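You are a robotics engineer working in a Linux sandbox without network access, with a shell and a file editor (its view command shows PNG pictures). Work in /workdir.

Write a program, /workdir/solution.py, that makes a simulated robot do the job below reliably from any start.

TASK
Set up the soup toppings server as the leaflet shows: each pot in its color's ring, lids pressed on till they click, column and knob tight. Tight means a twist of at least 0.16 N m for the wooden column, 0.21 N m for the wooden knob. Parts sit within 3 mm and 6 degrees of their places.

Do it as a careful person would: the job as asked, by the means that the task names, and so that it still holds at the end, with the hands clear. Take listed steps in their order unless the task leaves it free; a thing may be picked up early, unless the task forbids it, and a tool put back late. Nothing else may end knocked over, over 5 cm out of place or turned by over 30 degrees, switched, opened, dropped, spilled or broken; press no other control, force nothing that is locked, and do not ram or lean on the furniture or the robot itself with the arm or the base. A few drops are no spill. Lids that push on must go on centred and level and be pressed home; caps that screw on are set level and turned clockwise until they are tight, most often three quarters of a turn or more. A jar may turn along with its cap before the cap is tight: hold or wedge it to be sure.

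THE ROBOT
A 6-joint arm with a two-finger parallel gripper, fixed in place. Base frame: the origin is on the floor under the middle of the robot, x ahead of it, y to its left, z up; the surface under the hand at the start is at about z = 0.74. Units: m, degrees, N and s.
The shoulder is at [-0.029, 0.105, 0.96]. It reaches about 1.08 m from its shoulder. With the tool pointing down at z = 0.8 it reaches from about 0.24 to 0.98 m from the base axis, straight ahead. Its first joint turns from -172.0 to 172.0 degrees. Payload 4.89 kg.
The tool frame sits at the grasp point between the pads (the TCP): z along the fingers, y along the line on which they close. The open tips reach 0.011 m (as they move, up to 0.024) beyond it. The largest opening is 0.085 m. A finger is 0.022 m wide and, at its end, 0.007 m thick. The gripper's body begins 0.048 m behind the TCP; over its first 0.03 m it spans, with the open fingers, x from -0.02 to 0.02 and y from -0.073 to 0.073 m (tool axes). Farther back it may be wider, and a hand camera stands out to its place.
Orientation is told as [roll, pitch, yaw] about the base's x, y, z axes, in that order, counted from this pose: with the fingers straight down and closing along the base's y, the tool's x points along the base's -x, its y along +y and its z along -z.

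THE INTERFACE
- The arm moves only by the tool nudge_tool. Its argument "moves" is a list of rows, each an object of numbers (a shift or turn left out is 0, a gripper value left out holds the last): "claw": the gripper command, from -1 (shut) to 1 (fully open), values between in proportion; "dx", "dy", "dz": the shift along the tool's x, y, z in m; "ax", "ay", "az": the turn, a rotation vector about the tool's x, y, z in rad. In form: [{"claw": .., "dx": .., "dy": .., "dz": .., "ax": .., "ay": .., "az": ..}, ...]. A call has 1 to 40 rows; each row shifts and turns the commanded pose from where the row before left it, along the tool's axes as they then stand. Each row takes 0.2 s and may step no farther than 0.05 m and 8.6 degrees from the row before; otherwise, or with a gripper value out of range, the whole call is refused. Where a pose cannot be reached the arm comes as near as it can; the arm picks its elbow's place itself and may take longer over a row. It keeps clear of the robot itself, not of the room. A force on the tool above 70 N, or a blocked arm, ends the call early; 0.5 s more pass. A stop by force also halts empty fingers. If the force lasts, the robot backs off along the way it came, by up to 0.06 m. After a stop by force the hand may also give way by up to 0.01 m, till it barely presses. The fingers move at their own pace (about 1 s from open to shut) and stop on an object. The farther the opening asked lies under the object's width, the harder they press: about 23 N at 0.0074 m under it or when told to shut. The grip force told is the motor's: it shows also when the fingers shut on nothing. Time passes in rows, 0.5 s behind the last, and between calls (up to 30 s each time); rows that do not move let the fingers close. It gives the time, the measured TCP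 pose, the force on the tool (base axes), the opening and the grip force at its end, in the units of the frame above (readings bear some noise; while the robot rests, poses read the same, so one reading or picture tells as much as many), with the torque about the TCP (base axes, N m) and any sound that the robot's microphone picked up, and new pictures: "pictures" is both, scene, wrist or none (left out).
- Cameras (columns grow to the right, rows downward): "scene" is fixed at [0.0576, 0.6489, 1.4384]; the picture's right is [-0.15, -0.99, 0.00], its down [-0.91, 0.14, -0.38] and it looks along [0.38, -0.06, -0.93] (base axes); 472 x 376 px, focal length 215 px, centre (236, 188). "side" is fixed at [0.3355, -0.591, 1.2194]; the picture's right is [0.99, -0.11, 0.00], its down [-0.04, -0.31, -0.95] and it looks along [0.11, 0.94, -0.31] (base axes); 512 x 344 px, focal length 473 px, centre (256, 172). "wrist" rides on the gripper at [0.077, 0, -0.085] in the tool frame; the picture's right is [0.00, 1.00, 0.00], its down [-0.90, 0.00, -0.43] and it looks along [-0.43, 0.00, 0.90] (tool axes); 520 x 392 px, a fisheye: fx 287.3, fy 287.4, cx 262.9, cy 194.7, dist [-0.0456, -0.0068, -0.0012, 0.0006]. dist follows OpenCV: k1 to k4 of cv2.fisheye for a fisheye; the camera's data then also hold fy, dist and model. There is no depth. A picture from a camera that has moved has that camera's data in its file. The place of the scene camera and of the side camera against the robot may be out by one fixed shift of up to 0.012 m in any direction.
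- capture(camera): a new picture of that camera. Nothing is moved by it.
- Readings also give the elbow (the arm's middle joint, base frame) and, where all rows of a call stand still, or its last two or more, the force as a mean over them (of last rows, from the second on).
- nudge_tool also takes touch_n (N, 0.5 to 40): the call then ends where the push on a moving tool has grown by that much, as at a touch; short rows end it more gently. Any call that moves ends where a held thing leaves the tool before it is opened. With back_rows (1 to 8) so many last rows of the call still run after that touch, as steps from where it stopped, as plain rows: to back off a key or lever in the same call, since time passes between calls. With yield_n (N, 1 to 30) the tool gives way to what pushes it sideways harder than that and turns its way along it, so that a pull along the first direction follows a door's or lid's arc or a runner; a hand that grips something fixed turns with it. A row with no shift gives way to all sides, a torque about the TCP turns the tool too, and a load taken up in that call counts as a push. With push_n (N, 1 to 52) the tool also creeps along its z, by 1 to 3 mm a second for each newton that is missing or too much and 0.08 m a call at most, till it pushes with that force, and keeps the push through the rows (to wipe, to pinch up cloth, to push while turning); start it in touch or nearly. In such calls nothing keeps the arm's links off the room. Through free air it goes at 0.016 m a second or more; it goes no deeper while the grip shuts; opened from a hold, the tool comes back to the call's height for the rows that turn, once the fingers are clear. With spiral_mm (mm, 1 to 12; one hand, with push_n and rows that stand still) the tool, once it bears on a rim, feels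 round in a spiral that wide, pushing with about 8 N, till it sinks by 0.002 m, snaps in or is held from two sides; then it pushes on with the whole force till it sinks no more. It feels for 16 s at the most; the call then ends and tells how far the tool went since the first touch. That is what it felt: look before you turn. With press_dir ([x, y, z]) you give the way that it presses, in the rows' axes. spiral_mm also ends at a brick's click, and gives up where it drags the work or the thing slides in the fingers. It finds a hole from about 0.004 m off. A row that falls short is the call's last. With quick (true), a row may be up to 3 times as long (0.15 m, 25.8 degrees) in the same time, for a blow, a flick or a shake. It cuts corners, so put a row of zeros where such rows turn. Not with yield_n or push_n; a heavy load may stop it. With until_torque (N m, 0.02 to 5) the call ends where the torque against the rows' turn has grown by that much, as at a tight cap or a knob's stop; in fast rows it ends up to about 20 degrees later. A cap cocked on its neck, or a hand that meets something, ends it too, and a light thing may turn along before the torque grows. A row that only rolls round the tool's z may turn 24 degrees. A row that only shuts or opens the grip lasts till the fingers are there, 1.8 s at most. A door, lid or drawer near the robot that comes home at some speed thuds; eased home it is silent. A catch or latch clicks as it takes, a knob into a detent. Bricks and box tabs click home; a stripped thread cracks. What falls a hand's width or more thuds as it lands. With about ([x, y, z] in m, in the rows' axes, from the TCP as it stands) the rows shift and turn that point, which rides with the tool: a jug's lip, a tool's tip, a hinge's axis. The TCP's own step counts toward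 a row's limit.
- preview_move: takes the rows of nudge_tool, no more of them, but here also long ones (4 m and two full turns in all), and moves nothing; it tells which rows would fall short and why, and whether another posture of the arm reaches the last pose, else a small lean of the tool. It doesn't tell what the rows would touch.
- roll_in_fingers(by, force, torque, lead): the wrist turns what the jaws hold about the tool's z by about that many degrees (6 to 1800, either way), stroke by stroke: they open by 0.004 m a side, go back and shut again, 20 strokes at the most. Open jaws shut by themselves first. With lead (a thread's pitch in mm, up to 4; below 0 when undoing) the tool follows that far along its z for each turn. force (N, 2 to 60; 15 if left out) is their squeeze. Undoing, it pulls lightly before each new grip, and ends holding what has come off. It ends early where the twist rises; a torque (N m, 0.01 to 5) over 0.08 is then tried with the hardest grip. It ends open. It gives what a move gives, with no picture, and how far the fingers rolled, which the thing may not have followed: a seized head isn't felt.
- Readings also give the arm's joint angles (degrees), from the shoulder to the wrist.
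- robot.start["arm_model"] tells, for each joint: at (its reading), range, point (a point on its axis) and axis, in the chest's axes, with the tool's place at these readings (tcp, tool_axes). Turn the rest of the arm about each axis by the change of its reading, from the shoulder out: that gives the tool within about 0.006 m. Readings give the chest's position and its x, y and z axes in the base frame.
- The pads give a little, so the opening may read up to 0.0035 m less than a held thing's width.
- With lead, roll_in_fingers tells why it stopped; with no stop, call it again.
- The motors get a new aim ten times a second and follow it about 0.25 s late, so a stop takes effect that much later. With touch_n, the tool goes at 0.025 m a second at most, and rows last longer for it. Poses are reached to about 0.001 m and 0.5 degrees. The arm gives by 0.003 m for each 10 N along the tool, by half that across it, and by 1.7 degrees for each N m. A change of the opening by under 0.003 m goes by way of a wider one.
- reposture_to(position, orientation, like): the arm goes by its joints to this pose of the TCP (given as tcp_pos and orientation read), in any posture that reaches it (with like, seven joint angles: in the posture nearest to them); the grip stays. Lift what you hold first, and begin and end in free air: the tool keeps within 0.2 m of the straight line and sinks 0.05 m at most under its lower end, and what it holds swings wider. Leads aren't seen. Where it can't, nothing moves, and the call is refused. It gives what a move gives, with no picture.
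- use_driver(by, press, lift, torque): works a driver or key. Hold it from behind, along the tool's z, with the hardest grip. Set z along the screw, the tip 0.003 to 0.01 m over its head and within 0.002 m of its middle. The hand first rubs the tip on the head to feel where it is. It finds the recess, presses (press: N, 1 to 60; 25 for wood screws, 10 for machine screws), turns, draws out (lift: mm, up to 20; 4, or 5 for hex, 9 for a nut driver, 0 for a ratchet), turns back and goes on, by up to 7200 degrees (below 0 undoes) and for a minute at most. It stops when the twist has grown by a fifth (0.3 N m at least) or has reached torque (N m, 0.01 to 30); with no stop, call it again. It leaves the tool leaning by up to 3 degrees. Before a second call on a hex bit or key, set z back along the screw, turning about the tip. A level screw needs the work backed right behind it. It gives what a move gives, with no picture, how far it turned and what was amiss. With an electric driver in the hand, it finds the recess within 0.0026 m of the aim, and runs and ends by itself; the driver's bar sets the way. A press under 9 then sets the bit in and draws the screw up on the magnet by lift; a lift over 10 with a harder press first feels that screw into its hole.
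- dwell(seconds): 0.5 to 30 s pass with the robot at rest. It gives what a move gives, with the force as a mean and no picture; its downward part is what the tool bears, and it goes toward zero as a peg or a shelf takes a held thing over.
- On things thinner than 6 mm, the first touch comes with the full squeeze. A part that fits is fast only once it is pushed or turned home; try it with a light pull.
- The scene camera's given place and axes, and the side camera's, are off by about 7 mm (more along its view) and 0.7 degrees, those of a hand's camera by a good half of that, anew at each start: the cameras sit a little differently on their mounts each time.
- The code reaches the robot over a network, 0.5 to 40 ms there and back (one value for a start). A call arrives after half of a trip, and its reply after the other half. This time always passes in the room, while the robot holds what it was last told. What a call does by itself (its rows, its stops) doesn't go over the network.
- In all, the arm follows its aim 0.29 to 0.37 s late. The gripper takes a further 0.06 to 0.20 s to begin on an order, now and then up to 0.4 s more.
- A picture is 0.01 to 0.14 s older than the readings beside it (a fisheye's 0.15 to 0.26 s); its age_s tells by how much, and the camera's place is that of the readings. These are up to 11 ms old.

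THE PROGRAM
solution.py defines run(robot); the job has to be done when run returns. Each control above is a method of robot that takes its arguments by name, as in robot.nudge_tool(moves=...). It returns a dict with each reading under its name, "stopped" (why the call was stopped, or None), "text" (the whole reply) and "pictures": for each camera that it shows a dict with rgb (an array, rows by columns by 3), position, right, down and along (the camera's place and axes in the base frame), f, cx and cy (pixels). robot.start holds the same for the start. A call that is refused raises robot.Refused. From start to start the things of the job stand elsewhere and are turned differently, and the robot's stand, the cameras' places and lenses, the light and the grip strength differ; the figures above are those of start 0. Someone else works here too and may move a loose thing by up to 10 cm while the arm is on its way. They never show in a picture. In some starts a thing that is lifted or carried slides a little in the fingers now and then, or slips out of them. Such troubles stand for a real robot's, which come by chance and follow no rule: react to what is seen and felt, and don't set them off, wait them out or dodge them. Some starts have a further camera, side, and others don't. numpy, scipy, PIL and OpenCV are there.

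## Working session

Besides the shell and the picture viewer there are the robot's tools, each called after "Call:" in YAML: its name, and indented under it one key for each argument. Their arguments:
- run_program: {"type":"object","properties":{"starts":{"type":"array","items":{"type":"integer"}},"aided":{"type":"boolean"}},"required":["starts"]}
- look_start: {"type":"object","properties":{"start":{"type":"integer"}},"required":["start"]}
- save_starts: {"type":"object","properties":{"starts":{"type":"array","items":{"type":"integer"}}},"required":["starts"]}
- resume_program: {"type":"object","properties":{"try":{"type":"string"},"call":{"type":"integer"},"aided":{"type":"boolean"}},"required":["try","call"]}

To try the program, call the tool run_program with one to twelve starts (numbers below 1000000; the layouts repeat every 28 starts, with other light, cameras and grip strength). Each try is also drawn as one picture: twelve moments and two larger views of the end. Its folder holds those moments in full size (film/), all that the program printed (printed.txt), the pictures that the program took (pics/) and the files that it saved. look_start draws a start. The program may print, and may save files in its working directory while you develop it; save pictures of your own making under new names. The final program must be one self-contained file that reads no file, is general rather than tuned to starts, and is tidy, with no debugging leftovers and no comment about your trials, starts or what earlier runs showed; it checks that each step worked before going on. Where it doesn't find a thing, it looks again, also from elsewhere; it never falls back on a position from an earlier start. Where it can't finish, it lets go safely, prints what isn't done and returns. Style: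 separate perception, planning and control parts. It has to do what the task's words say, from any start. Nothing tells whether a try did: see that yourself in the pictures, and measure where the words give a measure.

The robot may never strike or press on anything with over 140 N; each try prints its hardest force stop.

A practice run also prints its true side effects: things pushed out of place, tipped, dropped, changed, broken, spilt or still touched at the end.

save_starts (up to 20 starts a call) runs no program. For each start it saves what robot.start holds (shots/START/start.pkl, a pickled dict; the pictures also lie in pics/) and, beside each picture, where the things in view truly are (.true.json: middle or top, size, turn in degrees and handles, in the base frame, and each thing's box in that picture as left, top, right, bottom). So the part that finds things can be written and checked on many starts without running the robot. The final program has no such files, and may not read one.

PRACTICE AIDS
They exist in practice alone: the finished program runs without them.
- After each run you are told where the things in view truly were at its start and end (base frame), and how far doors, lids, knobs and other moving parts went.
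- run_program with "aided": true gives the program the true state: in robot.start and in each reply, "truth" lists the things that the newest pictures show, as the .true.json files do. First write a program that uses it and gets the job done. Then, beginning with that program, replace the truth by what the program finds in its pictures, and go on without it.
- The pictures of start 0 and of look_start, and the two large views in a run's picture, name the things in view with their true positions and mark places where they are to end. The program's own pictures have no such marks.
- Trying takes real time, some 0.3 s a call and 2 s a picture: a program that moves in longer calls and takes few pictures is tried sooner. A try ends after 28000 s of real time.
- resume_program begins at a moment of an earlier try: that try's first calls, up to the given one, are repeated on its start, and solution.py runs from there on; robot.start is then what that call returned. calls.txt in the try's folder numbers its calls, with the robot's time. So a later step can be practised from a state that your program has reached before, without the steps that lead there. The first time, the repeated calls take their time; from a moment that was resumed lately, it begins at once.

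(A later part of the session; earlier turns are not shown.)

View /workdir/v/v1.png

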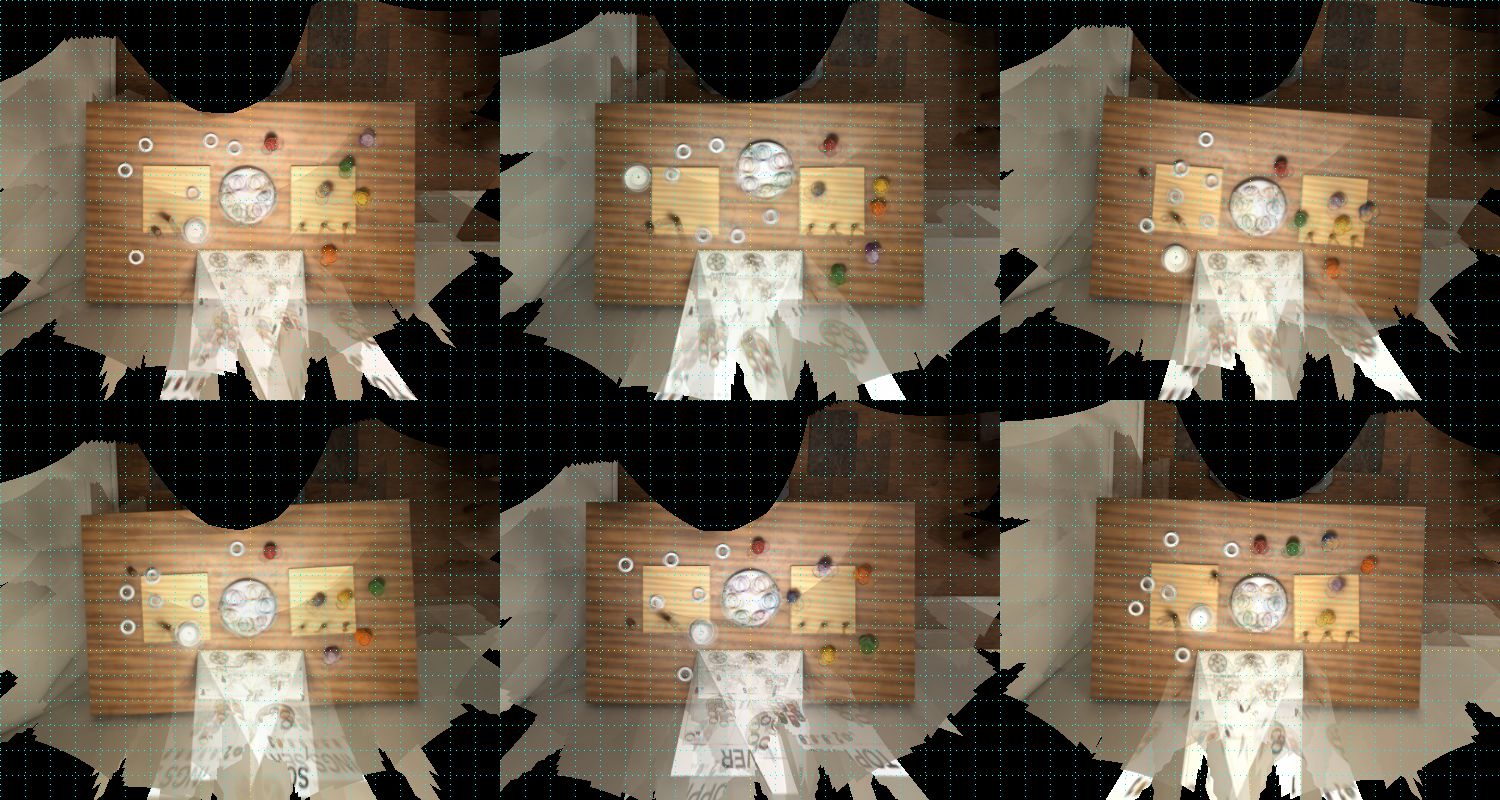

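```bash
cd /workdir; ls; wc -l src/*.py; cat build.sh dbg.sh var.sh
```

```text
__pycache__
build.sh
calib.pkl
calls.sh
dbg.sh
dbg_head.py
det.py
dev.py
devlib.py
e1.py
e2.py
e3.py
e4.py
e5.py
e6.py
e7.py
ed.py
exp.sh
exp_head.py
geo.py
hand.py
mont.py
pc.py
pics
pr.sh
runs
shots
sol.py
solution.py
src
src_bak17
src_bak18
src_bak20
src_bak21
start0
t_b2.py
t_b3.py
t_b4.py
t_b5.py
t_b6.py
t_bowl.py
t_c1.py
t_dark.py
t_dark2.py
t_dark3.py
t_det.py
t_f1.py
t_f2.py
t_g1.py
t_hold.py
t_lid.py
t_plan.py
t_r1.py
t_rim.py
t_s1.py
t_s2.py
t_s3.py
t_s4.py
t_sp.py
t_surv.py
t_v1.py
t_v10.py
t_v11.py
t_v12.py
t_v13.py
t_v2.py
t_v3.py
t_v4.py
t_v5.py
t_v6.py
t_v7.py
t_v8.py
t_v9.py
t_w1.py
tr.sh
v
var.sh
variant.py
variant2.py
    22 src/a_head.py
   224 src/b_geometry.py
   161 src/c_parts.py
   254 src/d_camera.py
   630 src/e_find.py
   140 src/f_fallen.py
    81 src/g_kinematics.py
   351 src/h_planner.py
   114 src/i_control.py
   196 src/k_lookout.py
   481 src/m_task.py
  2654 total
#!/bin/bash
cd /workdir; cat src/[a-z]_*.py > solution.py; cp solution.py sol.py
#!/bin/bash
cd /workdir; ./build.sh; cat dbg_head.py >> solution.py; python3 -m py_compile solution.py
#!/bin/bash
# usage: var.sh "NEAR=0.17; LIDS=6; RATE=dict(pot=.5,lid=.5,column=1,dish=1,knob=1,spoon=1)"
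cd /workdir; ./dbg.sh; echo "$1" >> solution.py
cat variant.py >> solution.py; python3 -m py_compile solution.py
```

```bash
cd /workdir; cat src/a_head.py src/b_geometry.py src/c_parts.py src/d_camera.py
```

```text
"""Assembles the soup toppings server in the leaflet's order.

Parts of this file:
  geometry     poses and the shapes of the parts
  perception   finding and measuring the parts in the pictures
  planning     grasps, view points and clearances
  control      arm and gripper moves
  task         the assembly steps, each with its checks

Lengths are in metres, angles in degrees, poses are 4 x 4 matrices in the base frame.
"""
import copy
import dataclasses
import functools
import itertools

import cv2
import numpy as np
from scipy.ndimage import minimum_filter
from scipy.optimize import linear_sum_assignment
from scipy.spatial.transform import Rotation


# ======================================================================================
# Geometry
# ======================================================================================

UP = np.array([0.0, 0.0, 1.0])


def unit(v):
    v = np.asarray(v, float)
    return v / np.maximum(np.linalg.norm(v, axis=-1, keepdims=True), 1e-12)


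def wrap(angle, period=360.0):
    return (angle + period / 2) % period - period / 2


def heading(angle):
    return np.array([np.cos(np.radians(angle)), np.sin(np.radians(angle)), 0.0])


def bearing(v):
    return float(np.degrees(np.arctan2(v[1], v[0])))


def angle_between(a, b):
    return float(np.degrees(np.arccos(np.clip(unit(a) @ unit(b), -1, 1))))


def frame(position=(0, 0, 0), axes=None):
    pose = np.eye(4)
    pose[:3, 3] = position
    if axes is not None:
        pose[:3, :3] = axes
    return pose


def shift(x=0.0, y=0.0, z=0.0):
    return frame((x, y, z))


def turn(axis, angle):
    return frame(axes=Rotation.from_euler(axis, angle, degrees=True).as_matrix())


def swing(a, b):
    """The smallest rotation matrix that takes direction a to direction b."""
    return Rotation.from_rotvec(unit(np.cross(a, b)) * np.radians(angle_between(a, b))).as_matrix()


def along(position, axis):
    """A pose with its z along the axis and its y level."""
    return frame(position) @ turn("z", bearing(axis)) @ turn("y", angle_between(axis, UP))


def inverse(pose):
    return frame(-pose[:3, :3].T @ pose[:3, 3], pose[:3, :3].T)


def apply(pose, points):
    return np.asarray(points, float) @ pose[:3, :3].T + pose[:3, 3]


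def place_of(pose):
    return pose[:3, 3].copy()


def tilt_of(pose):
    return angle_between(pose[:3, 2], UP)


def lean_of(pose):
    """How far the pose's z is from the vertical, either way up."""
    return abs(wrap(tilt_of(pose), 180))


def yaw_of(pose):
    return bearing(pose[:3, 0])


def moved(pose, offset):
    """The pose shifted along the base's axes."""
    return frame(pose[:3, 3] + offset, pose[:3, :3])


def raised(poses, height):
    return shift(z=height) @ poses


def flat_distance(a, b):
    return float(np.hypot(*(np.asarray(a)[:2] - np.asarray(b)[:2])))


def circle(radius, height=0.0, count=24):
    angles = np.linspace(0, 2 * np.pi, count, endpoint=False)
    return np.c_[radius * np.cos(angles), radius * np.sin(angles), np.full(count, height)]


class Shape:
    """A solid of revolution, given by its outline (radius, height) in millimetres.

    rims are the outline's corners that show as circles; sides are the outline's
    segments that show as silhouettes. Both default to all of them. A shape that is
    not opaque only bounds a slimmer thing beyond its last side, and is taken to hide nothing.
    """

    CELL = 0.00025
    MARGIN = 0.1

    def __init__(self, outline, rims=None, sides=None, opaque=True):
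        self.outline, self.opaque = np.array(outline, float) / 1000, opaque
        count = len(outline)
        self.rims = [i for i in range(count) if outline[i][0] > 0] if rims is None else rims
        rising = [i for i in range(count - 1) if outline[i + 1][1] > outline[i][1] and outline[i][0] > 0]
        self.sides = rising if sides is None else sides
        self.radius, self.height = self.outline.max(axis=0)
        self.foot = self.outline[:, 1].min()
        self.hull = np.concatenate([circle(r, h, 16) for r, h in self.outline])
        self.core = self.hull if opaque else self.hull[:16 * (max(self.sides) + 2)]
        cells = (self.outline - (0, self.foot - self.MARGIN)) / self.CELL
        air = np.ones((cells.max(axis=0) + self.MARGIN / self.CELL)[::-1].astype(int), np.uint8)
        cv2.fillPoly(air, [np.round(cells * 16).astype(np.int32)], 0, shift=4)
        self.field = cv2.distanceTransform(air, cv2.DIST_L2, cv2.DIST_MASK_PRECISE) * self.CELL

    @property
    def overturned(self):
        """The solid's pose when it is turned upside down in its own place."""
        return shift(z=self.height + self.foot) @ turn("x", 180)

    @property
    def stubby(self):
        return self.height < 4 * self.radius

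    @functools.cache
    def skin(self, spacing):
        """Points all over the solid's surface; one that is not opaque counts as no thicker than at its foot."""
        corners = np.minimum(self.outline, (self.radius if self.opaque else self.outline[1, 0], np.inf))
        return np.concatenate([circle(r, h, int(2 * np.pi * r / spacing) + 1)
                               for a, b in zip(corners, np.roll(corners, -1, axis=0)) if a[0] + b[0] > 0
                               for r, h in np.linspace(a, b, int(np.linalg.norm(b - a) / spacing) + 1, endpoint=False)])

    def distance(self, points):
        """How far points in the solid's own frame are from it: 0 inside, MARGIN or more if far."""
        r = (np.hypot(points[..., 0], points[..., 1]) / self.CELL + 0.5).astype(int)
        h = ((points[..., 2] - self.foot + self.MARGIN) / self.CELL + 0.5).astype(int)
        rows, cols = self.field.shape
        return self.field[np.clip(h, 0, rows - 1), np.minimum(r, cols - 1)]

    def hides(self, points, eye):
        """Which points the solid hides from the eye (all in the solid's own frame)."""
        rays = unit(eye - points)
        middle = np.array([0, 0, (self.height + self.foot) / 2])
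        reach = np.hypot(self.radius, self.height - middle[2])
        ahead = np.sum((middle - points) * rays, axis=1)
        half = np.sqrt(np.maximum(reach ** 2 - np.sum((middle - points) ** 2, axis=1) + ahead ** 2, 0))
        near = (half > 0) & (ahead + half > 0) & self.opaque
        start = np.maximum(ahead - half, 0)[near, None]
        steps = start + ((ahead + half)[near, None] - start) * np.linspace(0, 1, 48) ** 1.4
        hidden = np.zeros(len(points), bool)
        hidden[near] = self.distance(points[near, None] + steps[..., None] * rays[near, None]).min(axis=1) == 0
        return hidden

    def edges(self, eye, spacing):
        """Points on the edges as seen from the eye, with their tangents and outward directions."""
        found = [np.zeros((3, 0, 3))]
        for i in self.rims:
            r, h = self.outline[i]
            a = np.linspace(0, 2 * np.pi, max(12, int(2 * np.pi * r / spacing)), endpoint=False)
            radial = np.c_[np.cos(a), np.sin(a), 0 * a]
            before = unit(self.outline[i] - self.outline[i - 1])
            after = unit(self.outline[(i + 1) % len(self.outline)] - self.outline[i])
            out_h, out_r = unit(before + after) * (-1, 1)
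            found.append((r * radial + h * UP, np.cross(UP, radial), out_r * radial + abs(out_h) * UP))
        for i in self.sides:
            (r0, h0), (r1, h1) = self.outline[i], self.outline[i + 1]
            slope = (r1 - r0) / (h1 - h0)
            cosine = (r0 + slope * (eye[2] - h0)) / max(np.hypot(eye[0], eye[1]), 1e-9)
            count = int(np.hypot(r1 - r0, h1 - h0) / spacing)
            if abs(cosine) > 0.95 or count < 1:
                continue
            h = h0 + (h1 - h0) * (np.arange(count)[:, None] + 0.5) / count
            for sign in (-1, 1):
                radial = heading(bearing(eye) + sign * np.degrees(np.arccos(cosine)))
                ones = np.ones((count, 1))
                found.append(((r0 + slope * (h - h0)) * radial + h * UP,
                              ones * unit(slope * radial + UP), ones * unit(radial - slope * UP)))
        return [np.concatenate(column) for column in zip(*found)]


class Bowl:
    """Half an ellipsoid that is open toward -y. Like a Shape it gives its edges, but it hides nothing."""

    def __init__(self, centre, radii):
        self.centre, self.radii = np.array(centre) / 1000, np.array(radii) / 1000

    @staticmethod
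    def hides(points, _eye):
        return np.zeros(len(points), bool)

    def edges(self, eye, spacing):
        eye = (eye - self.centre) / self.radii
        ring = circle(1.0, count=int(2 * np.pi * self.radii.max() / spacing))
        back, rim = ring @ swing(UP, eye).T, ring[:, [0, 2, 1]]
        back, rim = back[back[:, 1] > 0], rim[(rim @ eye > 0) | (eye[1] < 0)]
        points, tangents = np.r_[back, rim], np.r_[np.cross(eye, back), np.cross((0, 1, 0), rim)]
        return points * self.radii + self.centre, unit(tangents * self.radii), points


def lying_stance(shape, yaw):
    """The pose of a solid that lies with its middle at the origin and its top toward the yaw."""
    return turn("z", yaw) @ turn("y", 90) @ shift(z=-shape.height / 2)


def tube(inner, outer, height, **options):
    return Shape([(inner, 0), (outer, 0), (outer, height), (inner, height)], **options)


def body_of(shape):
    """A body is a list of shapes, each with its pose in the body."""
    return [(shape, np.eye(4))]


def solids_of(body, pose):
    return [(shape, pose @ local) for shape, local in body]


# ======================================================================================
# The parts and the scene
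# ======================================================================================

# The server's frame lies in the middle of its top, with x toward the yellow ring.
# In the leaflet the pots' labels face its -y, and the spoons' bowls spread along its x.
TABLE_GUESS = 0.74
BOARD = 0.008
SLAB_HEIGHT = 0.022
SLAB = Shape([(0, -22), (113, -22), (113, -1), (112.2, 0), (0, 0)], rims=[3], sides=[])
STUD = Shape([(0, 0), (2.5, 0), (2.5, 10), (0, 10)], rims=[], sides=[])
RING = tube(26, 29.3, 10)
SOCKET = tube(6.2, 8.5, 28, rims=[2, 3])
RING_PLACES = [shift(*0.0732 * heading(60 * i)) for i in range(6)]
SOCKET_PLACES = [shift(*0.0982 * heading(90 + 120 * i)) for i in range(3)]
SERVER = body_of(SLAB) + body_of(STUD) + [(RING, p) for p in RING_PLACES] + [(SOCKET, p) for p in SOCKET_PLACES]
HUES = {"yellow": 42, "green": 112, "red": 359, "blue": 216, "orange": 22, "purple": 288}

# Each part's frame lies in the middle of its foot.
SHAPES = {
    "pot": Shape([(0, 0), (25, 0), (24.9, 46.2), (22.6, 47.5), (22.6, 42), (0, 42)], rims=[1, 2, 3], sides=[1]),
    "lid": Shape([(26, 0), (29.3, 0), (29.3, 1), (29.3, 9), (28.5, 9.7), (17.5, 9.7), (17.5, 8), (26, 8)],
                 rims=[2, 4, 5], sides=[2]),
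    "column": Shape([(0, 0), (12, 0), (12, 105), (2.5, 105), (2.5, 121), (0, 121)], rims=[1, 2, 4]),
    "dish": Shape([(3.3, 0), (34, 0), (50.2, 22), (46, 22), (30, 4), (3.3, 4)], rims=[2, 5], sides=[]),
    "knob": Shape([(0, 0), (9, 0), (9, 20), (14, 27), (14, 41), (9, 46), (0, 46)], rims=[1, 3, 4, 5]),
    "spoon": Shape([(0, 0), (4.4, 0), (4.4, 66), (2, 68), (2, 84), (11.5, 93), (11.5, 106), (0, 115)],
                   rims=[1], sides=[1, 3], opaque=False),
}
# Seen from above, a spoon that lies shows its bowl's full width.
FLAT_SPOON = Shape([(0, 0), (4.4, 0), (4.4, 66), (2, 68), (2, 85), (6.3, 88), (9.3, 93), (10.6, 98), (10.6, 103),
                    (9.3, 108), (6.3, 112.5), (0, 115.3)], rims=[1], sides=[1, 3, 4, 5, 6, 7, 8, 9, 10], opaque=False)
COUNTS = {"pot": 6, "lid": 6, "dish": 1, "column": 1, "spoon": 3, "knob": 1}
RING_PLAY = 0.001
LID_SEAT = 0.0402
STACK_SEATS = {"column": 0.0, "dish": 0.105, "knob": 0.109}
THREAD_PITCH = 0.001
HOLDER = tube(6.3, 8.8, 28, rims=[1, 2, 3], sides=[1])
LABEL_ARC = 118.0
BOWL = Bowl((0, -2.3, 100.3), (11, 4.1, 15))

# The leaflet's frame lies in the middle of its lower edge, with x pointing behind it.
LEAFLET_WIDTH, LEAFLET_LENGTH = 0.42, 0.305
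LEAFLET_SLOPE = turn("y", 29.0)[:3, 2]


@dataclasses.dataclass(eq=False)
class Part:
    kind: str
    pose: np.ndarray
    colour: str = ""
    views: list = dataclasses.field(default_factory=list)
    match: float = 0.0
    in_holder: bool = False
    placed: bool = False
    strayed: bool = False    # it has been found elsewhere, and may be either way up
    perched: bool = False    # it rests on or against another thing, at any slant

    @property
    def name(self):
        return f"{self.colour} {self.kind}".strip()

    @property
    def shape(self):
        return SHAPES[self.kind]

    @property
    def body(self):
        if self.kind == "spoon" and (self.lying or self.perched):
            return body_of(FLAT_SPOON)
        return body_of(self.shape) + (body_of(HOLDER) if self.in_holder else [])

    @property
    def middle(self):
        return apply(self.pose, self.shape.height / 2 * UP)

    @property
    def lowest(self):
        return apply(self.pose, self.shape.core)[:, 2].min()

    @property
    def lying(self):
        return lean_of(self.pose) > 45

    @property
    def upside_down(self):
        return tilt_of(self.pose) > 135


@dataclasses.dataclass
class Scene:
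    """What is known of the things on the table."""
    server: np.ndarray
    leaflet: np.ndarray = None
    parts: list = dataclasses.field(default_factory=list)
    holders: list = dataclasses.field(default_factory=list)      # where spoons have been taken from
    clearings: list = dataclasses.field(default_factory=list)    # where broad parts have stood level

    @property
    def table(self):
        return self.server[2, 3] - SLAB_HEIGHT

    def all_of(self, kind):
        return [part for part in self.parts if part.kind == kind]

    def loose(self, kind):
        return [part for part in self.all_of(kind) if not part.placed]

    def move_server(self, pose):
        for part in self.parts:
            if part.placed:
                part.pose = pose @ inverse(self.server) @ part.pose
        self.server = pose

    def vacate(self, part):
        """Notes that the part is gone from its place, which is now free."""
        if part.in_holder:
            self.holders.append(part.pose)
        elif part.shape.radius > 0.02 and lean_of(part.pose) < 1 and part.lowest < self.table + BOARD + 0.002:
            self.clearings.append(shift(*part.pose[:2, 3], part.lowest))
        part.in_holder, part.placed, part.perched, part.views = False, False, False, []

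    def solids(self, without=None):
        found = solids_of(SERVER, self.server)
        for part in self.parts:
            if part is not without:
                found += solids_of(part.body, part.pose)
        return found + [(HOLDER, pose) for pose in self.holders]

    def distance(self, points, without=None):
        """How far points are from the nearest known thing."""
        gaps = [shape.distance(apply(inverse(pose), points)) for shape, pose in self.solids(without)]
        return np.min(gaps + [self.leaflet_distance(points)], axis=0)

    def leaflet_distance(self, points):
        """How far points are from the leaflet, which stands like a tent."""
        if self.leaflet is None:
            return np.full(points.shape[:-1], np.inf)
        x, y, z = np.moveaxis(apply(inverse(self.leaflet), points), -1, 0)
        back, _, top = LEAFLET_LENGTH * LEAFLET_SLOPE
        face = (np.abs(x - back) - back) * LEAFLET_SLOPE[2] + z * LEAFLET_SLOPE[0]
        return np.hypot(np.maximum(np.maximum(face, z - top), 0), np.maximum(np.abs(y) - LEAFLET_WIDTH / 2, 0))


def fingertip_reach(opening):
    """How far the fingertips stand beyond the TCP; they advance as the linkage closes."""
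    return float(np.interp(opening, [0, 0.024, 0.049, 0.058, 0.07, 0.085],
                           [0.0243, 0.0240, 0.0212, 0.0193, 0.0162, 0.0108]))


def gripper_boxes(opening):
    """Boxes (low corner, high corner) in the tool frame that cover what the gripper hides."""
    half, tip = opening / 2, fingertip_reach(opening)
    boxes = [((-0.038, -0.04, -0.14), (0.038, 0.04, -0.095)), ((-0.021, -0.073, -0.095), (0.021, 0.073, -0.05))]
    for y0, y1, x, z0, z1 in ((half + 0.0005, half + 0.009, 0.012, tip - 0.04, tip + 0.001),
                              (half + 0.002, half + 0.016, 0.012, tip - 0.04, tip - 0.006),
                              (half * 0.7, half + 0.033, 0.017, -0.06, tip - 0.038)):
        boxes += [((-x, y0, z0), (x, y1, z1)), ((-x, -y1, z0), (x, -y0, z1))]
    return np.array(boxes)

# ======================================================================================
# Perception: cameras and edge fitting
# ======================================================================================

class View:
    """One picture with its camera. For the hand camera, mount corrects the camera's given pose."""

    def __init__(self, picture, tool=None, opening=None, mount=None):
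        self.rgb = np.asarray(picture["rgb"])
        self.image = cv2.GaussianBlur(self.rgb.astype(np.float32), (0, 0), 0.6)
        axes = np.array([picture["right"], picture["down"], picture["along"]], float).T
        self.given = frame(picture["position"], Rotation.from_matrix(axes).as_matrix())
        self.mount = np.eye(4) if mount is None else mount
        self.focal = np.array([picture["f"], picture.get("fy", picture["f"])], float)
        self.centre = np.array([picture["cx"], picture["cy"]], float)
        self.dist = picture["dist"] if picture.get("model") == "fisheye" else None
        self.tool, self.opening = tool, opening

    def free(self):
        """The pixels that show the room, not the gripper or the lens's rim."""
        rows, cols = self.rgb.shape[:2]
        pixels = np.mgrid[:rows:4, :cols:4][::-1].transpose(1, 2, 0) + 1.5
        free = self.in_picture(pixels, 2) & ~self.behind_gripper(self.eye + self.rays(pixels))
        free = cv2.erode(free.astype(np.float32), np.ones((3, 3)))
        return cv2.resize(free, (cols, rows), interpolation=cv2.INTER_NEAREST)

    def masked(self, solids):
        """This view without the pixels that the solids cover."""
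        view = copy.copy(self)
        view.free = self.free.copy()
        for shape, pose in solids:
            pixels = self.project(apply(pose, shape.hull))
            if self.in_picture(pixels).any():
                cv2.fillConvexPoly(view.free, cv2.convexHull(pixels.astype(np.int32)), 0)
        return view

    def from_tool(self):
        """This view with the tool's frame in place of the base frame."""
        view = copy.copy(self)
        view.given, view.tool = inverse(self.tool) @ self.given, np.eye(4)
        return view

    @property
    def pose(self):
        return self.given @ self.mount

    @property
    def eye(self):
        return place_of(self.pose)

    def _bend(self, theta):
        square = theta * theta
        k = self.dist
        return 1 + square * (k[0] + square * (k[1] + square * (k[2] + square * k[3])))

    def project(self, points):
        q = apply(inverse(self.pose), points)
        if self.dist is None:
            scale = 1 / np.maximum(q[..., 2], 1e-3)
        else:
            r = np.maximum(np.hypot(q[..., 0], q[..., 1]), 1e-9)
            theta = np.minimum(np.arctan2(r, q[..., 2]), 1.6)
            scale = theta * self._bend(theta) / r
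        return self.centre + self.focal * q[..., :2] * scale[..., None]

    def rays(self, pixels):
        xy = (np.asarray(pixels, float) - self.centre) / self.focal
        if self.dist is None:
            depth = np.ones(xy.shape[:-1])
        else:
            bent = np.maximum(np.linalg.norm(xy, axis=-1), 1e-9)
            theta = bent
            for _ in range(8):
                theta = bent / self._bend(theta)
            depth = bent / np.tan(theta)
        return unit(np.concatenate([xy, depth[..., None]], axis=-1)) @ self.pose[:3, :3].T

    def on_level(self, pixels, z):
        """Where the pixels' rays meet the level plane at height z."""
        rays = self.rays(pixels)
        return self.eye + rays * ((z - self.eye[2]) / np.minimum(rays[..., 2:], -1e-3))

    def in_picture(self, pixels, margin=4):
        rows, cols = self.rgb.shape[:2]
        inside = ((pixels >= margin) & (pixels <= (cols - 1 - margin, rows - 1 - margin))).all(axis=-1)
        if self.dist is not None:
            inside &= np.linalg.norm(pixels - self.centre, axis=-1) < 0.98 * self.focal[0] - margin
        return inside

    def behind_gripper(self, points):
        """Which points the gripper hides."""
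        hidden = np.zeros(points.shape[:-1], bool)
        if self.tool is None:
            return hidden
        to_tool = inverse(self.tool)
        eye = apply(to_tool, self.eye)
        spans = apply(to_tool, points) - eye
        spans = np.where(np.abs(spans) < 1e-9, 1e-9, spans)
        for low, high in gripper_boxes(self.opening):
            a, b = (low - eye) / spans, (high - eye) / spans
            enter, leave = np.minimum(a, b).max(axis=-1), np.maximum(a, b).min(axis=-1)
            hidden |= (enter < leave) & (enter < 1) & (leave > 0)
        return hidden

    def shows(self, points, margin=4):
        return self.in_picture(self.project(points), margin) & ~self.behind_gripper(points)

    def sample(self, pixels, image=None):
        """The picture's values at any array of pixel positions."""
        image = self.image if image is None else image
        flat = pixels.reshape(-1, 2).astype(np.float32)
        grid = np.zeros((len(flat) // 1024 + 1, 1024, 2), np.float32)
        grid.reshape(-1, 2)[:len(flat)] = flat
        values = cv2.remap(image, grid, None, cv2.INTER_LINEAR, borderMode=cv2.BORDER_REPLICATE)
        return values.reshape((-1,) + image.shape[2:])[:len(flat)].reshape(pixels.shape[:-1] + image.shape[2:])


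def visible_edges(body, pose, view, others=(), spacing=0.002):
    """The edge points of a body (shapes with their poses in it) that the view shows, with tangents."""
    solids = solids_of(body, pose)
    points, tangents, outward = [], [], []
    for shape, where in solids:
        p, t, n = shape.edges(apply(inverse(where), view.eye), spacing)
        points.append(apply(where, p))
        tangents.append(t @ where[:3, :3].T)
        outward.append(n @ where[:3, :3].T)
    points, tangents, outward = map(np.concatenate, (points, tangents, outward))
    keep = view.shows(points)
    lifted = points + 0.0005 * outward
    for shape, where in solids + list(others):
        back = inverse(where)
        keep[keep] = ~shape.hides(apply(back, lifted[keep]), apply(back, view.eye))
    return points[keep], tangents[keep]


class EdgeProbe:
    """The colour edges that cross the normals of a body's projected outline in one view."""

    STEP = 0.5

    def __init__(self, view, points, tangents, reach, contrast):
        self.view, self.points = view, points
        pixels = view.project(points)
        course = unit(view.project(points + 1e-4 * tangents) - pixels)
        normals = course[:, ::-1] * (1, -1)
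        # Pixels that an edge moves along its normal for each metre that its point moves.
        self.gain = np.stack([np.sum((view.project(points + 1e-4 * axis) - pixels) * normals, axis=1)
                              for axis in np.eye(3)], axis=1) / 1e-4
        self.steps = np.arange(-reach, reach + self.STEP / 2, self.STEP)
        wide = np.arange(-reach - 1, reach + 1 + self.STEP / 2, self.STEP)
        line = pixels[:, None] + wide[None, :, None] * normals[:, None]
        left, middle, right = (view.sample(line + side * course[:, None]) for side in (-1.2, 0, 1.2))
        mean = (left + middle + right) / 3
        light = np.sqrt(np.clip(mean[:, 1:-1].mean(axis=2), 30, None) / 120)
        across = np.linalg.norm(mean[:, 2:] - mean[:, :-2], axis=2) / light
        askew = np.linalg.norm(right - left, axis=2)[:, 1:-1] / 2.4 / light
        a, b, c = across[:, :-2], across[:, 1:-1], across[:, 2:]
        peak = (b >= a) & (b > c)
        self.offsets = self.steps + self.STEP * np.where(peak, (a - c) / np.minimum(a - 2 * b + c, -1e-6) / 2, 0)
        clear = np.maximum(b - 1.5 * askew[:, 1:-1], 0)
        self.strength = np.where(peak, clear ** 2 / (clear ** 2 + contrast ** 2), 0)
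        self.strength *= np.sqrt(b / np.maximum(b.max(axis=1, keepdims=True), 1e-6)) * 0.5 + 0.5

    def pull(self, offsets, blur):
        """Toward which offset each point is drawn from its present one, and how firmly."""
        weights = self.strength * np.exp(-0.5 * ((self.offsets - offsets[:, None]) / blur) ** 2)
        total = weights.sum(axis=1)
        return (weights * self.offsets).sum(axis=1) / (total + 1e-9), total / (total + 0.25)

    def support(self, offsets, blur):
        """The mean edge strength for each row of candidate offsets."""
        kernel = np.exp(-0.5 * ((self.offsets[:, None] - self.steps[None, :, None]) / blur) ** 2)
        table = (kernel * self.strength[:, None]).max(axis=2)
        index = np.round((offsets - self.steps[0]) / self.STEP).astype(int)
        inside = (index >= 0) & (index < len(self.steps))
        return (table[np.arange(len(table)), np.clip(index, 0, len(self.steps) - 1)] * inside).sum(axis=-1)


def nudged(pose, change):
    """The pose shifted by change[:3] and turned about its origin by the rotation vector change[3:]."""
    return frame(place_of(pose) + change[:3], Rotation.from_rotvec(change[3:]).as_matrix() @ pose[:3, :3])


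def edge_probes(body, pose, views, reach, others=(), contrast=10.0, spacing=0.002):
    probes = []
    for view in views:
        points, tangents = visible_edges(body, pose, view, others, spacing)
        if len(points) > 3:
            probes.append(EdgeProbe(view, points, tangents, reach, contrast))
    return probes


def edge_score(body, pose, views, blur=0.9, **options):
    """The share of the body's outline that lies on edges of the pictures."""
    probes = edge_probes(body, pose, views, np.ceil(2 * blur + 1), **options)
    total = sum(len(p.points) for p in probes)
    return sum(p.support(np.zeros(len(p.points)), blur) for p in probes) / max(total, 30)


def fit_edges(body, pose, views, spread, blurs=(2.5, 1.5, 1.0, 0.7), mount_spread=None, prior=None, **options):
    """Moves the body onto the pictures' edges; returns its pose.

    spread is how far the pose may be from the prior: x, y, z in metres, then the turns about them
    in degrees. With mount_spread (metres, degrees) the views' camera mount is fitted too.
    """
    sigma = np.r_[spread[:3], np.radians(spread[3:])]
    if mount_spread is not None:
        sigma = np.r_[sigma, [mount_spread[0]] * 3, [np.radians(mount_spread[1])] * 3]
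    stiffness = 1 / np.maximum(sigma, 1e-7) ** 2
    prior = pose if prior is None else prior
    for blur in blurs:
        probes = edge_probes(body, pose, views, np.ceil(2.5 * blur + 1), **options)
        if not probes:
            break
        jacobians = []
        for p in probes:
            columns = [p.gain, np.cross(p.points - place_of(pose), p.gain)]
            if mount_spread is not None:
                axes = p.view.given[:3, :3]
                columns += [-p.gain @ axes, -np.cross(p.points - p.view.eye, p.gain) @ axes]
            jacobians.append(np.hstack(columns))
        away = np.r_[place_of(pose) - place_of(prior), Rotation.from_matrix(pose[:3, :3] @ prior[:3, :3].T).as_rotvec()]
        if mount_spread is not None:
            mount = views[0].mount
            away = np.r_[away, place_of(mount), Rotation.from_matrix(mount[:3, :3]).as_rotvec()]
        change = np.zeros(len(sigma))
        for _ in range(10):
            normal, right = np.diag(stiffness), -stiffness * away
            for p, jacobian in zip(probes, jacobians):
                target, weight = p.pull(jacobian @ change, blur)
                weighted = jacobian.T * weight / (2.0 + blur ** 2)
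                normal, right = normal + weighted @ jacobian, right + weighted @ target
            change = np.linalg.solve(normal, right)
        pose = nudged(pose, change[:6])
        if mount_spread is not None:
            mount = nudged(views[0].mount, change[6:])
            for view in views:
                view.mount = mount
    return pose


def slide_search(body, pose, views, span, step=0.001, axes=np.eye(3)[:2], blur=1.2, **options):
    """The body's pose after the best shift along the given axes, each by up to span."""
    nearest = min(np.linalg.norm(view.eye - place_of(pose)) / view.focal[0] for view in views)
    probes = edge_probes(body, pose, views, np.ceil(1.5 * span / nearest + 2), **options)
    ticks = np.arange(-span, span + step / 2, step)
    shifts = np.array(list(itertools.product(ticks, repeat=len(axes)))) @ axes
    if not probes:
        return pose
    score = sum(p.support(shifts @ p.gain.T, blur) for p in probes)
    return moved(pose, shifts[np.argmax(score)])
```

```bash
cd /workdir; sed -n 1,330p src/e_find.py
```

```text
# ======================================================================================
# Perception: finding and measuring the things
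# ======================================================================================

def ramp(values, low, high):
    return np.clip((values - low) / (high - low), 0, 1)


def to_hsv(rgb):
    """Hue in degrees, saturation and value from 0 to 1."""
    flat = np.asarray(rgb, np.float32).reshape(-1, 1, 3) / 255
    return np.moveaxis(cv2.cvtColor(flat, cv2.COLOR_RGB2HSV).reshape(np.shape(rgb)), -1, 0)


def chroma(rgb):
    """The colour without its brightness."""
    levels = np.log(rgb + 8)
    return levels - levels.mean(axis=-1, keepdims=True)


def paleness(rgb):
    _, saturation, value = to_hsv(rgb)
    return ramp(saturation, 0.36, 0.22) * ramp(value, 0.15, 0.3)


def tint(rgb, colour):
    """How much each pixel has the colour's hue."""
    hue, saturation, _ = to_hsv(rgb)
    width = {"yellow": 10, "orange": 9, "red": 12}.get(colour, 30)
    return np.exp(-0.5 * (wrap(hue - HUES[colour]) / width) ** 2) * ramp(saturation, 0.12, 0.4)


def wood_colour(view):
    rgb = view.image[::5, ::5][view.free[::5, ::5] > 0]
    hue, saturation, value = to_hsv(rgb)
    wood = (hue > 10) & (hue < 45) & (saturation > 0.3) & (saturation < 0.75) & (value > 0.2)
    return np.median(rgb[wood] if wood.sum() > 20 else rgb, axis=0)


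def relative_levels(view):
    """The logarithm of each pixel's colour over that of the table's wood."""
    return np.log((view.image + 8) / (wood_colour(view) + 8)).astype(np.float32)


def vividness(view):
    hue, _, value = to_hsv(view.image)
    white = paleness(view.image) * ramp(value, 0.45, 0.65) * ramp(np.abs(wrap(hue - HUES["purple"])), 60, 90)
    apart = np.linalg.norm(chroma(view.image) - chroma(wood_colour(view)), axis=2)
    return ramp(apart, 0.12, 0.35) * (1 - white)


def plainness(view):
    return paleness(view.image)


def whiteness(view):
    return relative_levels(view)[..., 2]


def darkness(view):
    """How much darker each pixel is than the wood round it."""
    grey = np.array([0.3, 0.59, 0.11])
    around = np.minimum(cv2.medianBlur((view.rgb @ grey).astype(np.uint8), 51), 1.15 * wood_colour(view) @ grey)
    return ramp(np.log((around + 8) / (view.image @ grey + 8)), 0.05, 0.6)


def dark_wood(view):
    """How much each pixel is both darker and redder than the wood round it; a shadow is only darker."""
    red, green, _ = cv2.split(cv2.GaussianBlur(view.image, (0, 0), 1.0) + 4)
    ratio = np.clip(300 * np.log(red / green), 0, 255).astype(np.uint8)
    return np.sqrt(darkness(view) * ramp((ratio.astype(float) - cv2.medianBlur(ratio, 51)) / 300, 0.01, 0.11))


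def greyness(view):
    """How much less coloured each pixel is than the wood round it."""
    saturation = to_hsv(view.image)[1]
    return ramp(cv2.medianBlur((255 * saturation).astype(np.uint8), 51) / 255 - saturation, 0.05, 0.3)


@functools.lru_cache(maxsize=32)
def woodiness(view):
    apart = np.linalg.norm(chroma(view.image) - chroma(wood_colour(view)), axis=2)
    return ramp(relative_levels(view).mean(axis=2), -0.9, -0.6) * ramp(apart, 0.4, 0.25)


def edge_directions(image, faint):
    """At each pixel, the cosine and sine of twice the edge normal's direction; they shrink where the edge is faint."""
    gx, gy = cv2.Sobel(image, -1, 1, 0, scale=1 / 8), cv2.Sobel(image, -1, 0, 1, scale=1 / 8)
    xx, yy, xy = (np.einsum("ijk,ijk->ij", a, b) for a, b in ((gx, gx), (gy, gy), (gx, gy)))
    return np.dstack([xx - yy, 2 * xy]) / (xx + yy + faint ** 2)[..., None]


class Plan:
    """A square grid on the table, onto which pictures are laid as if seen from above."""

    COARSE = 8

    def __init__(self, centre, half, cell=0.0025):
        self.cell = cell
        count = int(np.ceil(2 * half / cell / self.COARSE))
        ticks = (np.arange(count) - (count - 1) / 2) * cell * self.COARSE
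        self.coarse = np.stack(np.meshgrid(centre[0] + ticks, centre[1] + ticks), axis=-1)
        self.xy = self.fine(self.coarse)

    def fine(self, values):
        return cv2.resize(values.astype(np.float32), None, fx=self.COARSE, fy=self.COARSE)

    def lay(self, view, image, z):
        """The image's values on the level z, and how well the view shows each cell."""
        points = np.dstack([self.coarse, np.full(self.coarse.shape[:2], z)])
        pixels = self.fine(view.project(points))
        steepness = self.fine(unit(points - view.eye)[..., 2] ** 4)
        return (cv2.remap(image.astype(np.float32), pixels, None, cv2.INTER_LINEAR),
                cv2.remap(view.free, pixels, None, cv2.INTER_NEAREST) * steepness)

    def offsets(self, radius):
        """The places (x, y, 0) of a kernel's cells."""
        size = int(radius / self.cell) + 2
        y, x = np.mgrid[-size:size + 1, -size:size + 1] * self.cell
        return np.dstack([x, y, 0 * x])

    @staticmethod
    def _filter(values, kernel):
        return cv2.filter2D(values.astype(np.float32), -1, kernel.astype(np.float32), borderType=cv2.BORDER_CONSTANT)

    def mosaic(self, views, images, z):
        """The images laid on the level z: their weighted sum and the sum of the weights."""
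        laid = [self.lay(view, image, z) for view, image in zip(views, images)]
        return sum(values * weight for values, weight in laid), sum(weight for _, weight in laid)

    def mean(self, mosaic, kernel):
        """The mosaic's mean over the kernel's area round every cell."""
        return self._filter(mosaic[0], kernel) / (self._filter(mosaic[1], kernel) + 0.03 * kernel.sum())

    def band(self, inner, outer):
        radius = np.linalg.norm(self.offsets(outer), axis=2)
        return (radius >= inner) & (radius <= outer)

    def quarters(self, inner, outer):
        x, y, _ = np.moveaxis(self.offsets(outer), 2, 0)
        return [self.band(inner, outer) & side for side in (x >= abs(y), -x >= abs(y), y >= abs(x), -y >= abs(x))]

    def circle_votes(self, views, images, z, size):
        """How much of a circle round each cell runs along edges of the pictures."""
        laid = [self.lay(view, image, z) for view, image in zip(views, images)]
        straight, diagonal = cv2.split(sum(edge_directions(values, 0.06) * weight[..., None] for values, weight in laid))
        weight = sum(weight for _, weight in laid)
        x, y, _ = np.moveaxis(self.offsets(size + self.cell), 2, 0)
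        radius, angle = np.hypot(x, y), np.arctan2(y, x)
        kernel = np.exp(-0.5 * ((radius - size) / (0.6 * self.cell)) ** 2)
        kernel /= kernel.sum()
        votes = self._filter(straight, kernel * np.cos(2 * angle)) + self._filter(diagonal, kernel * np.sin(2 * angle))
        return votes / (self._filter(weight, kernel) + 0.15)

    def peaks(self, score, apart, least, count):
        """The cells with the highest scores, best first."""
        left, found = score.copy(), []
        while len(found) < count and left.max() > least:
            found.append(np.unravel_index(np.argmax(left), left.shape))
            left[np.linalg.norm(self.xy - self.xy[found[-1]], axis=-1) < apart] = -np.inf
        return found


RING_TOPS = np.array([apply(place, circle(0.0277, 0.008)) for place in RING_PLACES])


def ring_tints(pose, view):
    """How much of each ring has its own colour in the picture."""
    points = apply(pose, RING_TOPS)
    rgb, seen = view.sample(view.project(points)), view.shows(points)
    return np.array([np.mean(tint(rgb[i], colour) * seen[i]) for i, colour in enumerate(HUES)])


def find_server(view, table):
    """The server's rough pose from one picture, with a score; (None, 0) where it does not show."""
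    plan = Plan(view.on_level(view.centre, table), 0.8, 0.004)
    pale = plan.mosaic([view], [paleness(view.image)], table + SLAB_HEIGHT)
    contrast = plan.mean(pale, plan.band(0, 0.11)) - plan.mean(pale, plan.band(0.122, 0.145))
    best = None, 0.0
    for cell in plan.peaks(contrast, 0.08, 0.15, 5):
        pose = shift(*plan.xy[cell], table + SLAB_HEIGHT)
        for step, yaws in ((0.0, range(0, 360, 6)), (0.006, (-6, 0, 6)), (0.003, (-3, 0, 3)), (0.0015, (-1, 0, 1))):
            shifts = set(itertools.product((-step, 0, step), (-step, 0, step), (0,)))
            pose = max((moved(pose, s) @ turn("z", yaw) for s in sorted(shifts) for yaw in yaws),
                       key=lambda p: ring_tints(p, view).sum())
        score = float(np.sort(ring_tints(pose, view))[:4].mean())
        if score > best[1]:
            best = pose, score
    return best


def showing(views, server):
    """The views that show most of the server."""
    return [view for view in views if view.shows(apply(server, circle(SLAB.radius))).mean() > 0.6]


def fit_server(server, views, others):
    """The server's pose fitted to the views from a rough one."""
    server = slide_search(SERVER, server, views, 0.016, step=0.002, blur=2.5, spacing=0.004, others=others)
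    return fit_edges(SERVER, server, views, (0.01, 0.01, 0, 0, 0, 3), (4, 2.5, 1.5, 1), spacing=0.004, others=others)


def calibrate(server, views):
    """The server's pose and the hand camera's mount, fitted to views from several sides."""
    server = fit_edges(SERVER, server, views, (0.01, 0.01, 0.005, 0, 0, 3), blurs=(6, 4), spacing=0.004)
    server = fit_edges(SERVER, server, views, (0.01, 0.01, 0.01, 0, 0, 3), blurs=(4, 2.5, 1.5, 1, 0.7),
                       mount_spread=(0.004, 0.5), spacing=0.003)
    return server, views[0].mount


def server_is_at(server, views, others):
    """Whether the views show the server at this pose."""
    pose = fit_edges(SERVER, server, views, (0.003, 0.003, 0, 0, 0, 1), (4, 2, 1), spacing=0.003, others=others)
    match = edge_score(SERVER, pose, views, spacing=0.003, others=others)
    print("SERVER", np.round(place_of(inverse(server) @ pose) * 1000, 1), round(wrap(yaw_of(pose) - yaw_of(server)), 2), round(match, 2))
    return match > 0.25 and np.linalg.norm(apply(pose, RING_TOPS) - apply(server, RING_TOPS), axis=2).max() < 0.003


def find_leaflet(views, server, facing):
    """The pose of the leaflet that stands somewhere behind the server."""
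    images = [(paleness(view.image) * ramp(whiteness(view), 0.3, 0.6)).astype(np.float32) for view in views]

    def score(poses, inset):
        half = LEAFLET_WIDTH / 2
        lower = [(np.array([0, y, 0]), LEAFLET_SLOPE) for y in np.linspace(-0.9 * half, 0.9 * half, 8)]
        sides = [(s * LEAFLET_SLOPE + (0, side * half, 0), np.array([0, -side, 0]))
                 for s in (0.02, 0.05, 0.08) for side in (-1, 1)]
        points = np.array([[p + inset * inward, p - inset * inward] for p, inward in lower + sides])
        points = np.einsum("nij,pkj->npki", poses[:, :3, :3], points) + poses[:, None, None, :3, 3]
        total = count = 0
        for view, image in zip(views, images):
            pixels = view.project(points)
            values, seen = view.sample(pixels, image), view.sample(pixels, view.free).min(axis=2)
            seen *= view.in_picture(pixels).all(axis=2)
            total, count = total + (values[..., 0] - values[..., 1]) * seen, count + seen
        return (total / (count + 0.3)).mean(axis=1)

    pose = shift(*server[:2, 3], server[2, 3] - SLAB_HEIGHT) @ turn("z", facing) @ shift(0.28)
    for step, counts, twist, turns in ((0.02, (9, 11), 5.0, 6), (0.007, (3, 3), 1.5, 3), (0.002, (4, 4), 0.4, 4)):
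        grid = itertools.product(*(range(-n, n + 1) for n in counts + (turns,)))
        twists = {k: turn("z", k * twist) for k in range(-turns, turns + 1)}
        poses = np.array([pose @ shift(i * step, j * step) @ twists[k] for i, j, k in grid])
        pose = poses[np.argmax(score(poses, step + 0.002))]
    return pose


@dataclasses.dataclass
class Look:
    """How a kind of part stands out from the table."""
    feature: object
    surface: object           # which pixels may show it, whatever lies round it
    bands: list               # height, the band that has the feature, and the bands that have not
    rim: tuple = ()           # radius and height of a clear circle
    may_lean: bool = False    # it may rest with one side on a board's edge
    lying: object = None      # its feature when it lies on its side, if it can
    may_flip: bool = False    # its outline tells when it is upside down
    contrast: float = 10.0    # the colour step that makes an edge
    match: float = 0.33       # the least share of its outline that must lie on edges


LOOKS = {
    "pot": Look(vividness, vividness, [(0.015, (0, 0.022), (0.035, 0.05)), (0.045, (0, 0.024), (0.03, 0.045))],
                (0.025, 0.0475), may_lean=True, lying=vividness),
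    "lid": Look(whiteness, plainness, [(0.011, (0.019, 0.027), (0, 0.013), (0.034, 0.042))],
                (0.029, 0.010), may_lean=True, may_flip=True, match=0.4),
    "dish": Look(whiteness, plainness, [(0.02, (0, 0.045), (0.056, 0.07))],
                 (0.05, 0.022), may_lean=True, may_flip=True, match=0.42),
    "column": Look(dark_wood, dark_wood, [(h, (0, 0.01), (0.018, 0.032)) for h in (0.015, 0.04, 0.065, 0.09)], lying=dark_wood),
    "spoon": Look(dark_wood, plainness, [(h, (0, 0.007), (0.012, 0.022)) for h in (0.01, 0.022)], lying=greyness, match=0.3),
    "knob": Look(dark_wood, dark_wood, [(0.01, (0, 0.009), (0.018, 0.03)), (0.03, (0, 0.013), (0.02, 0.032))],
                 (0.014, 0.036), lying=dark_wood, may_flip=True, contrast=5.0, match=0.36),
}


def free_cells(kind, views, plan, scene, without):
    """Where on the table a part of this kind may be, given the known things."""
    size = SHAPES[kind].radius
    wood = plan.mosaic(views, [woodiness(view) for view in views], scene.table)
    free = plan.mean(wood, plan.band(size + 0.004, size + 0.05)) > 0.3
    free &= scene.leaflet_distance(np.dstack([plan.xy, np.full(free.shape, scene.table)])) > 0.01
    for shape, pose in scene.solids(without):
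        free &= np.linalg.norm(plan.xy - apply(pose, shape.height / 2 * UP)[:2], axis=2) > shape.radius + 0.006
    return free


def spot_standing(kind, views, plan, table, allowed, count):
    """Rough poses where the pictures suggest a standing part of this kind, best first."""
    look = LOOKS[kind]
    features = [look.feature(view) for view in views]
    contrasts = []
    for height, inside, *outside in look.bands:
        mosaic = plan.mosaic(views, features, table + BOARD / 2 + height)
        areas = [plan.band(*band) for band in outside] if look.rim else plan.quarters(*outside[0])
        around = np.max([plan.mean(mosaic, area) for area in areas], axis=0)
        contrasts.append(np.clip(plan.mean(mosaic, plan.band(*inside)) - around, 0, 1))
    score = (np.mean(contrasts, axis=0) + np.min(contrasts, axis=0)) / 2
    if look.rim:
        levels = [relative_levels(view) for view in views]
        radius, height = look.rim
        votes = np.max([plan.circle_votes(views, levels, table + foot + height, radius) for foot in (0, BOARD)], axis=0)
        score = np.sqrt(cv2.dilate(score, np.ones((3, 3))) * np.maximum(votes, 0))
    return [shift(*plan.xy[cell], table + BOARD / 2) for cell in plan.peaks(score * allowed, 0.03, 0.1, count)]


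def spot_lying(kind, views, plan, table, allowed, count):
    """The same for a part that lies on its side."""
    shape = SHAPES[kind]
    level = table + BOARD / 2 + shape.core[:, 0].max()
    mosaic = plan.mosaic(views, [LOOKS[kind].lying(view) for view in views], level)
    offsets = plan.offsets(np.hypot(shape.height / 2, shape.radius) + 0.015)
    stances = [lying_stance(shape, yaw) for yaw in range(0, 360, 30 if shape.stubby else 6)]
    score, best = np.zeros(allowed.shape), np.zeros(allowed.shape, int)
    for i, stance in enumerate(stances):
        gap = shape.distance(apply(inverse(stance), offsets))
        contrast = plan.mean(mosaic, gap < 0.0005) - plan.mean(mosaic, (gap > 0.004) & (gap < 0.014))
        score, best = np.maximum(score, contrast), np.where(contrast > score, i, best)
    cells = plan.peaks(score * allowed, 0.04, max(0.15, 0.5 * (score * allowed).max()), count)
    print("LYING", [(np.round(plan.xy[c], 3), round(score[c], 2)) for c in cells])
    return [shift(*plan.xy[cell], level) @ stances[best[cell]] for cell in cells]


def best_views(part, views, count=5):
    """The nearest of the views that show the part."""
    shown = [view for view in views if view.shows(part.middle, 12)]
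    return sorted(shown, key=lambda view: np.linalg.norm(view.eye - part.middle))[:count]


def neighbours(part, solids, reach=0.13):
```

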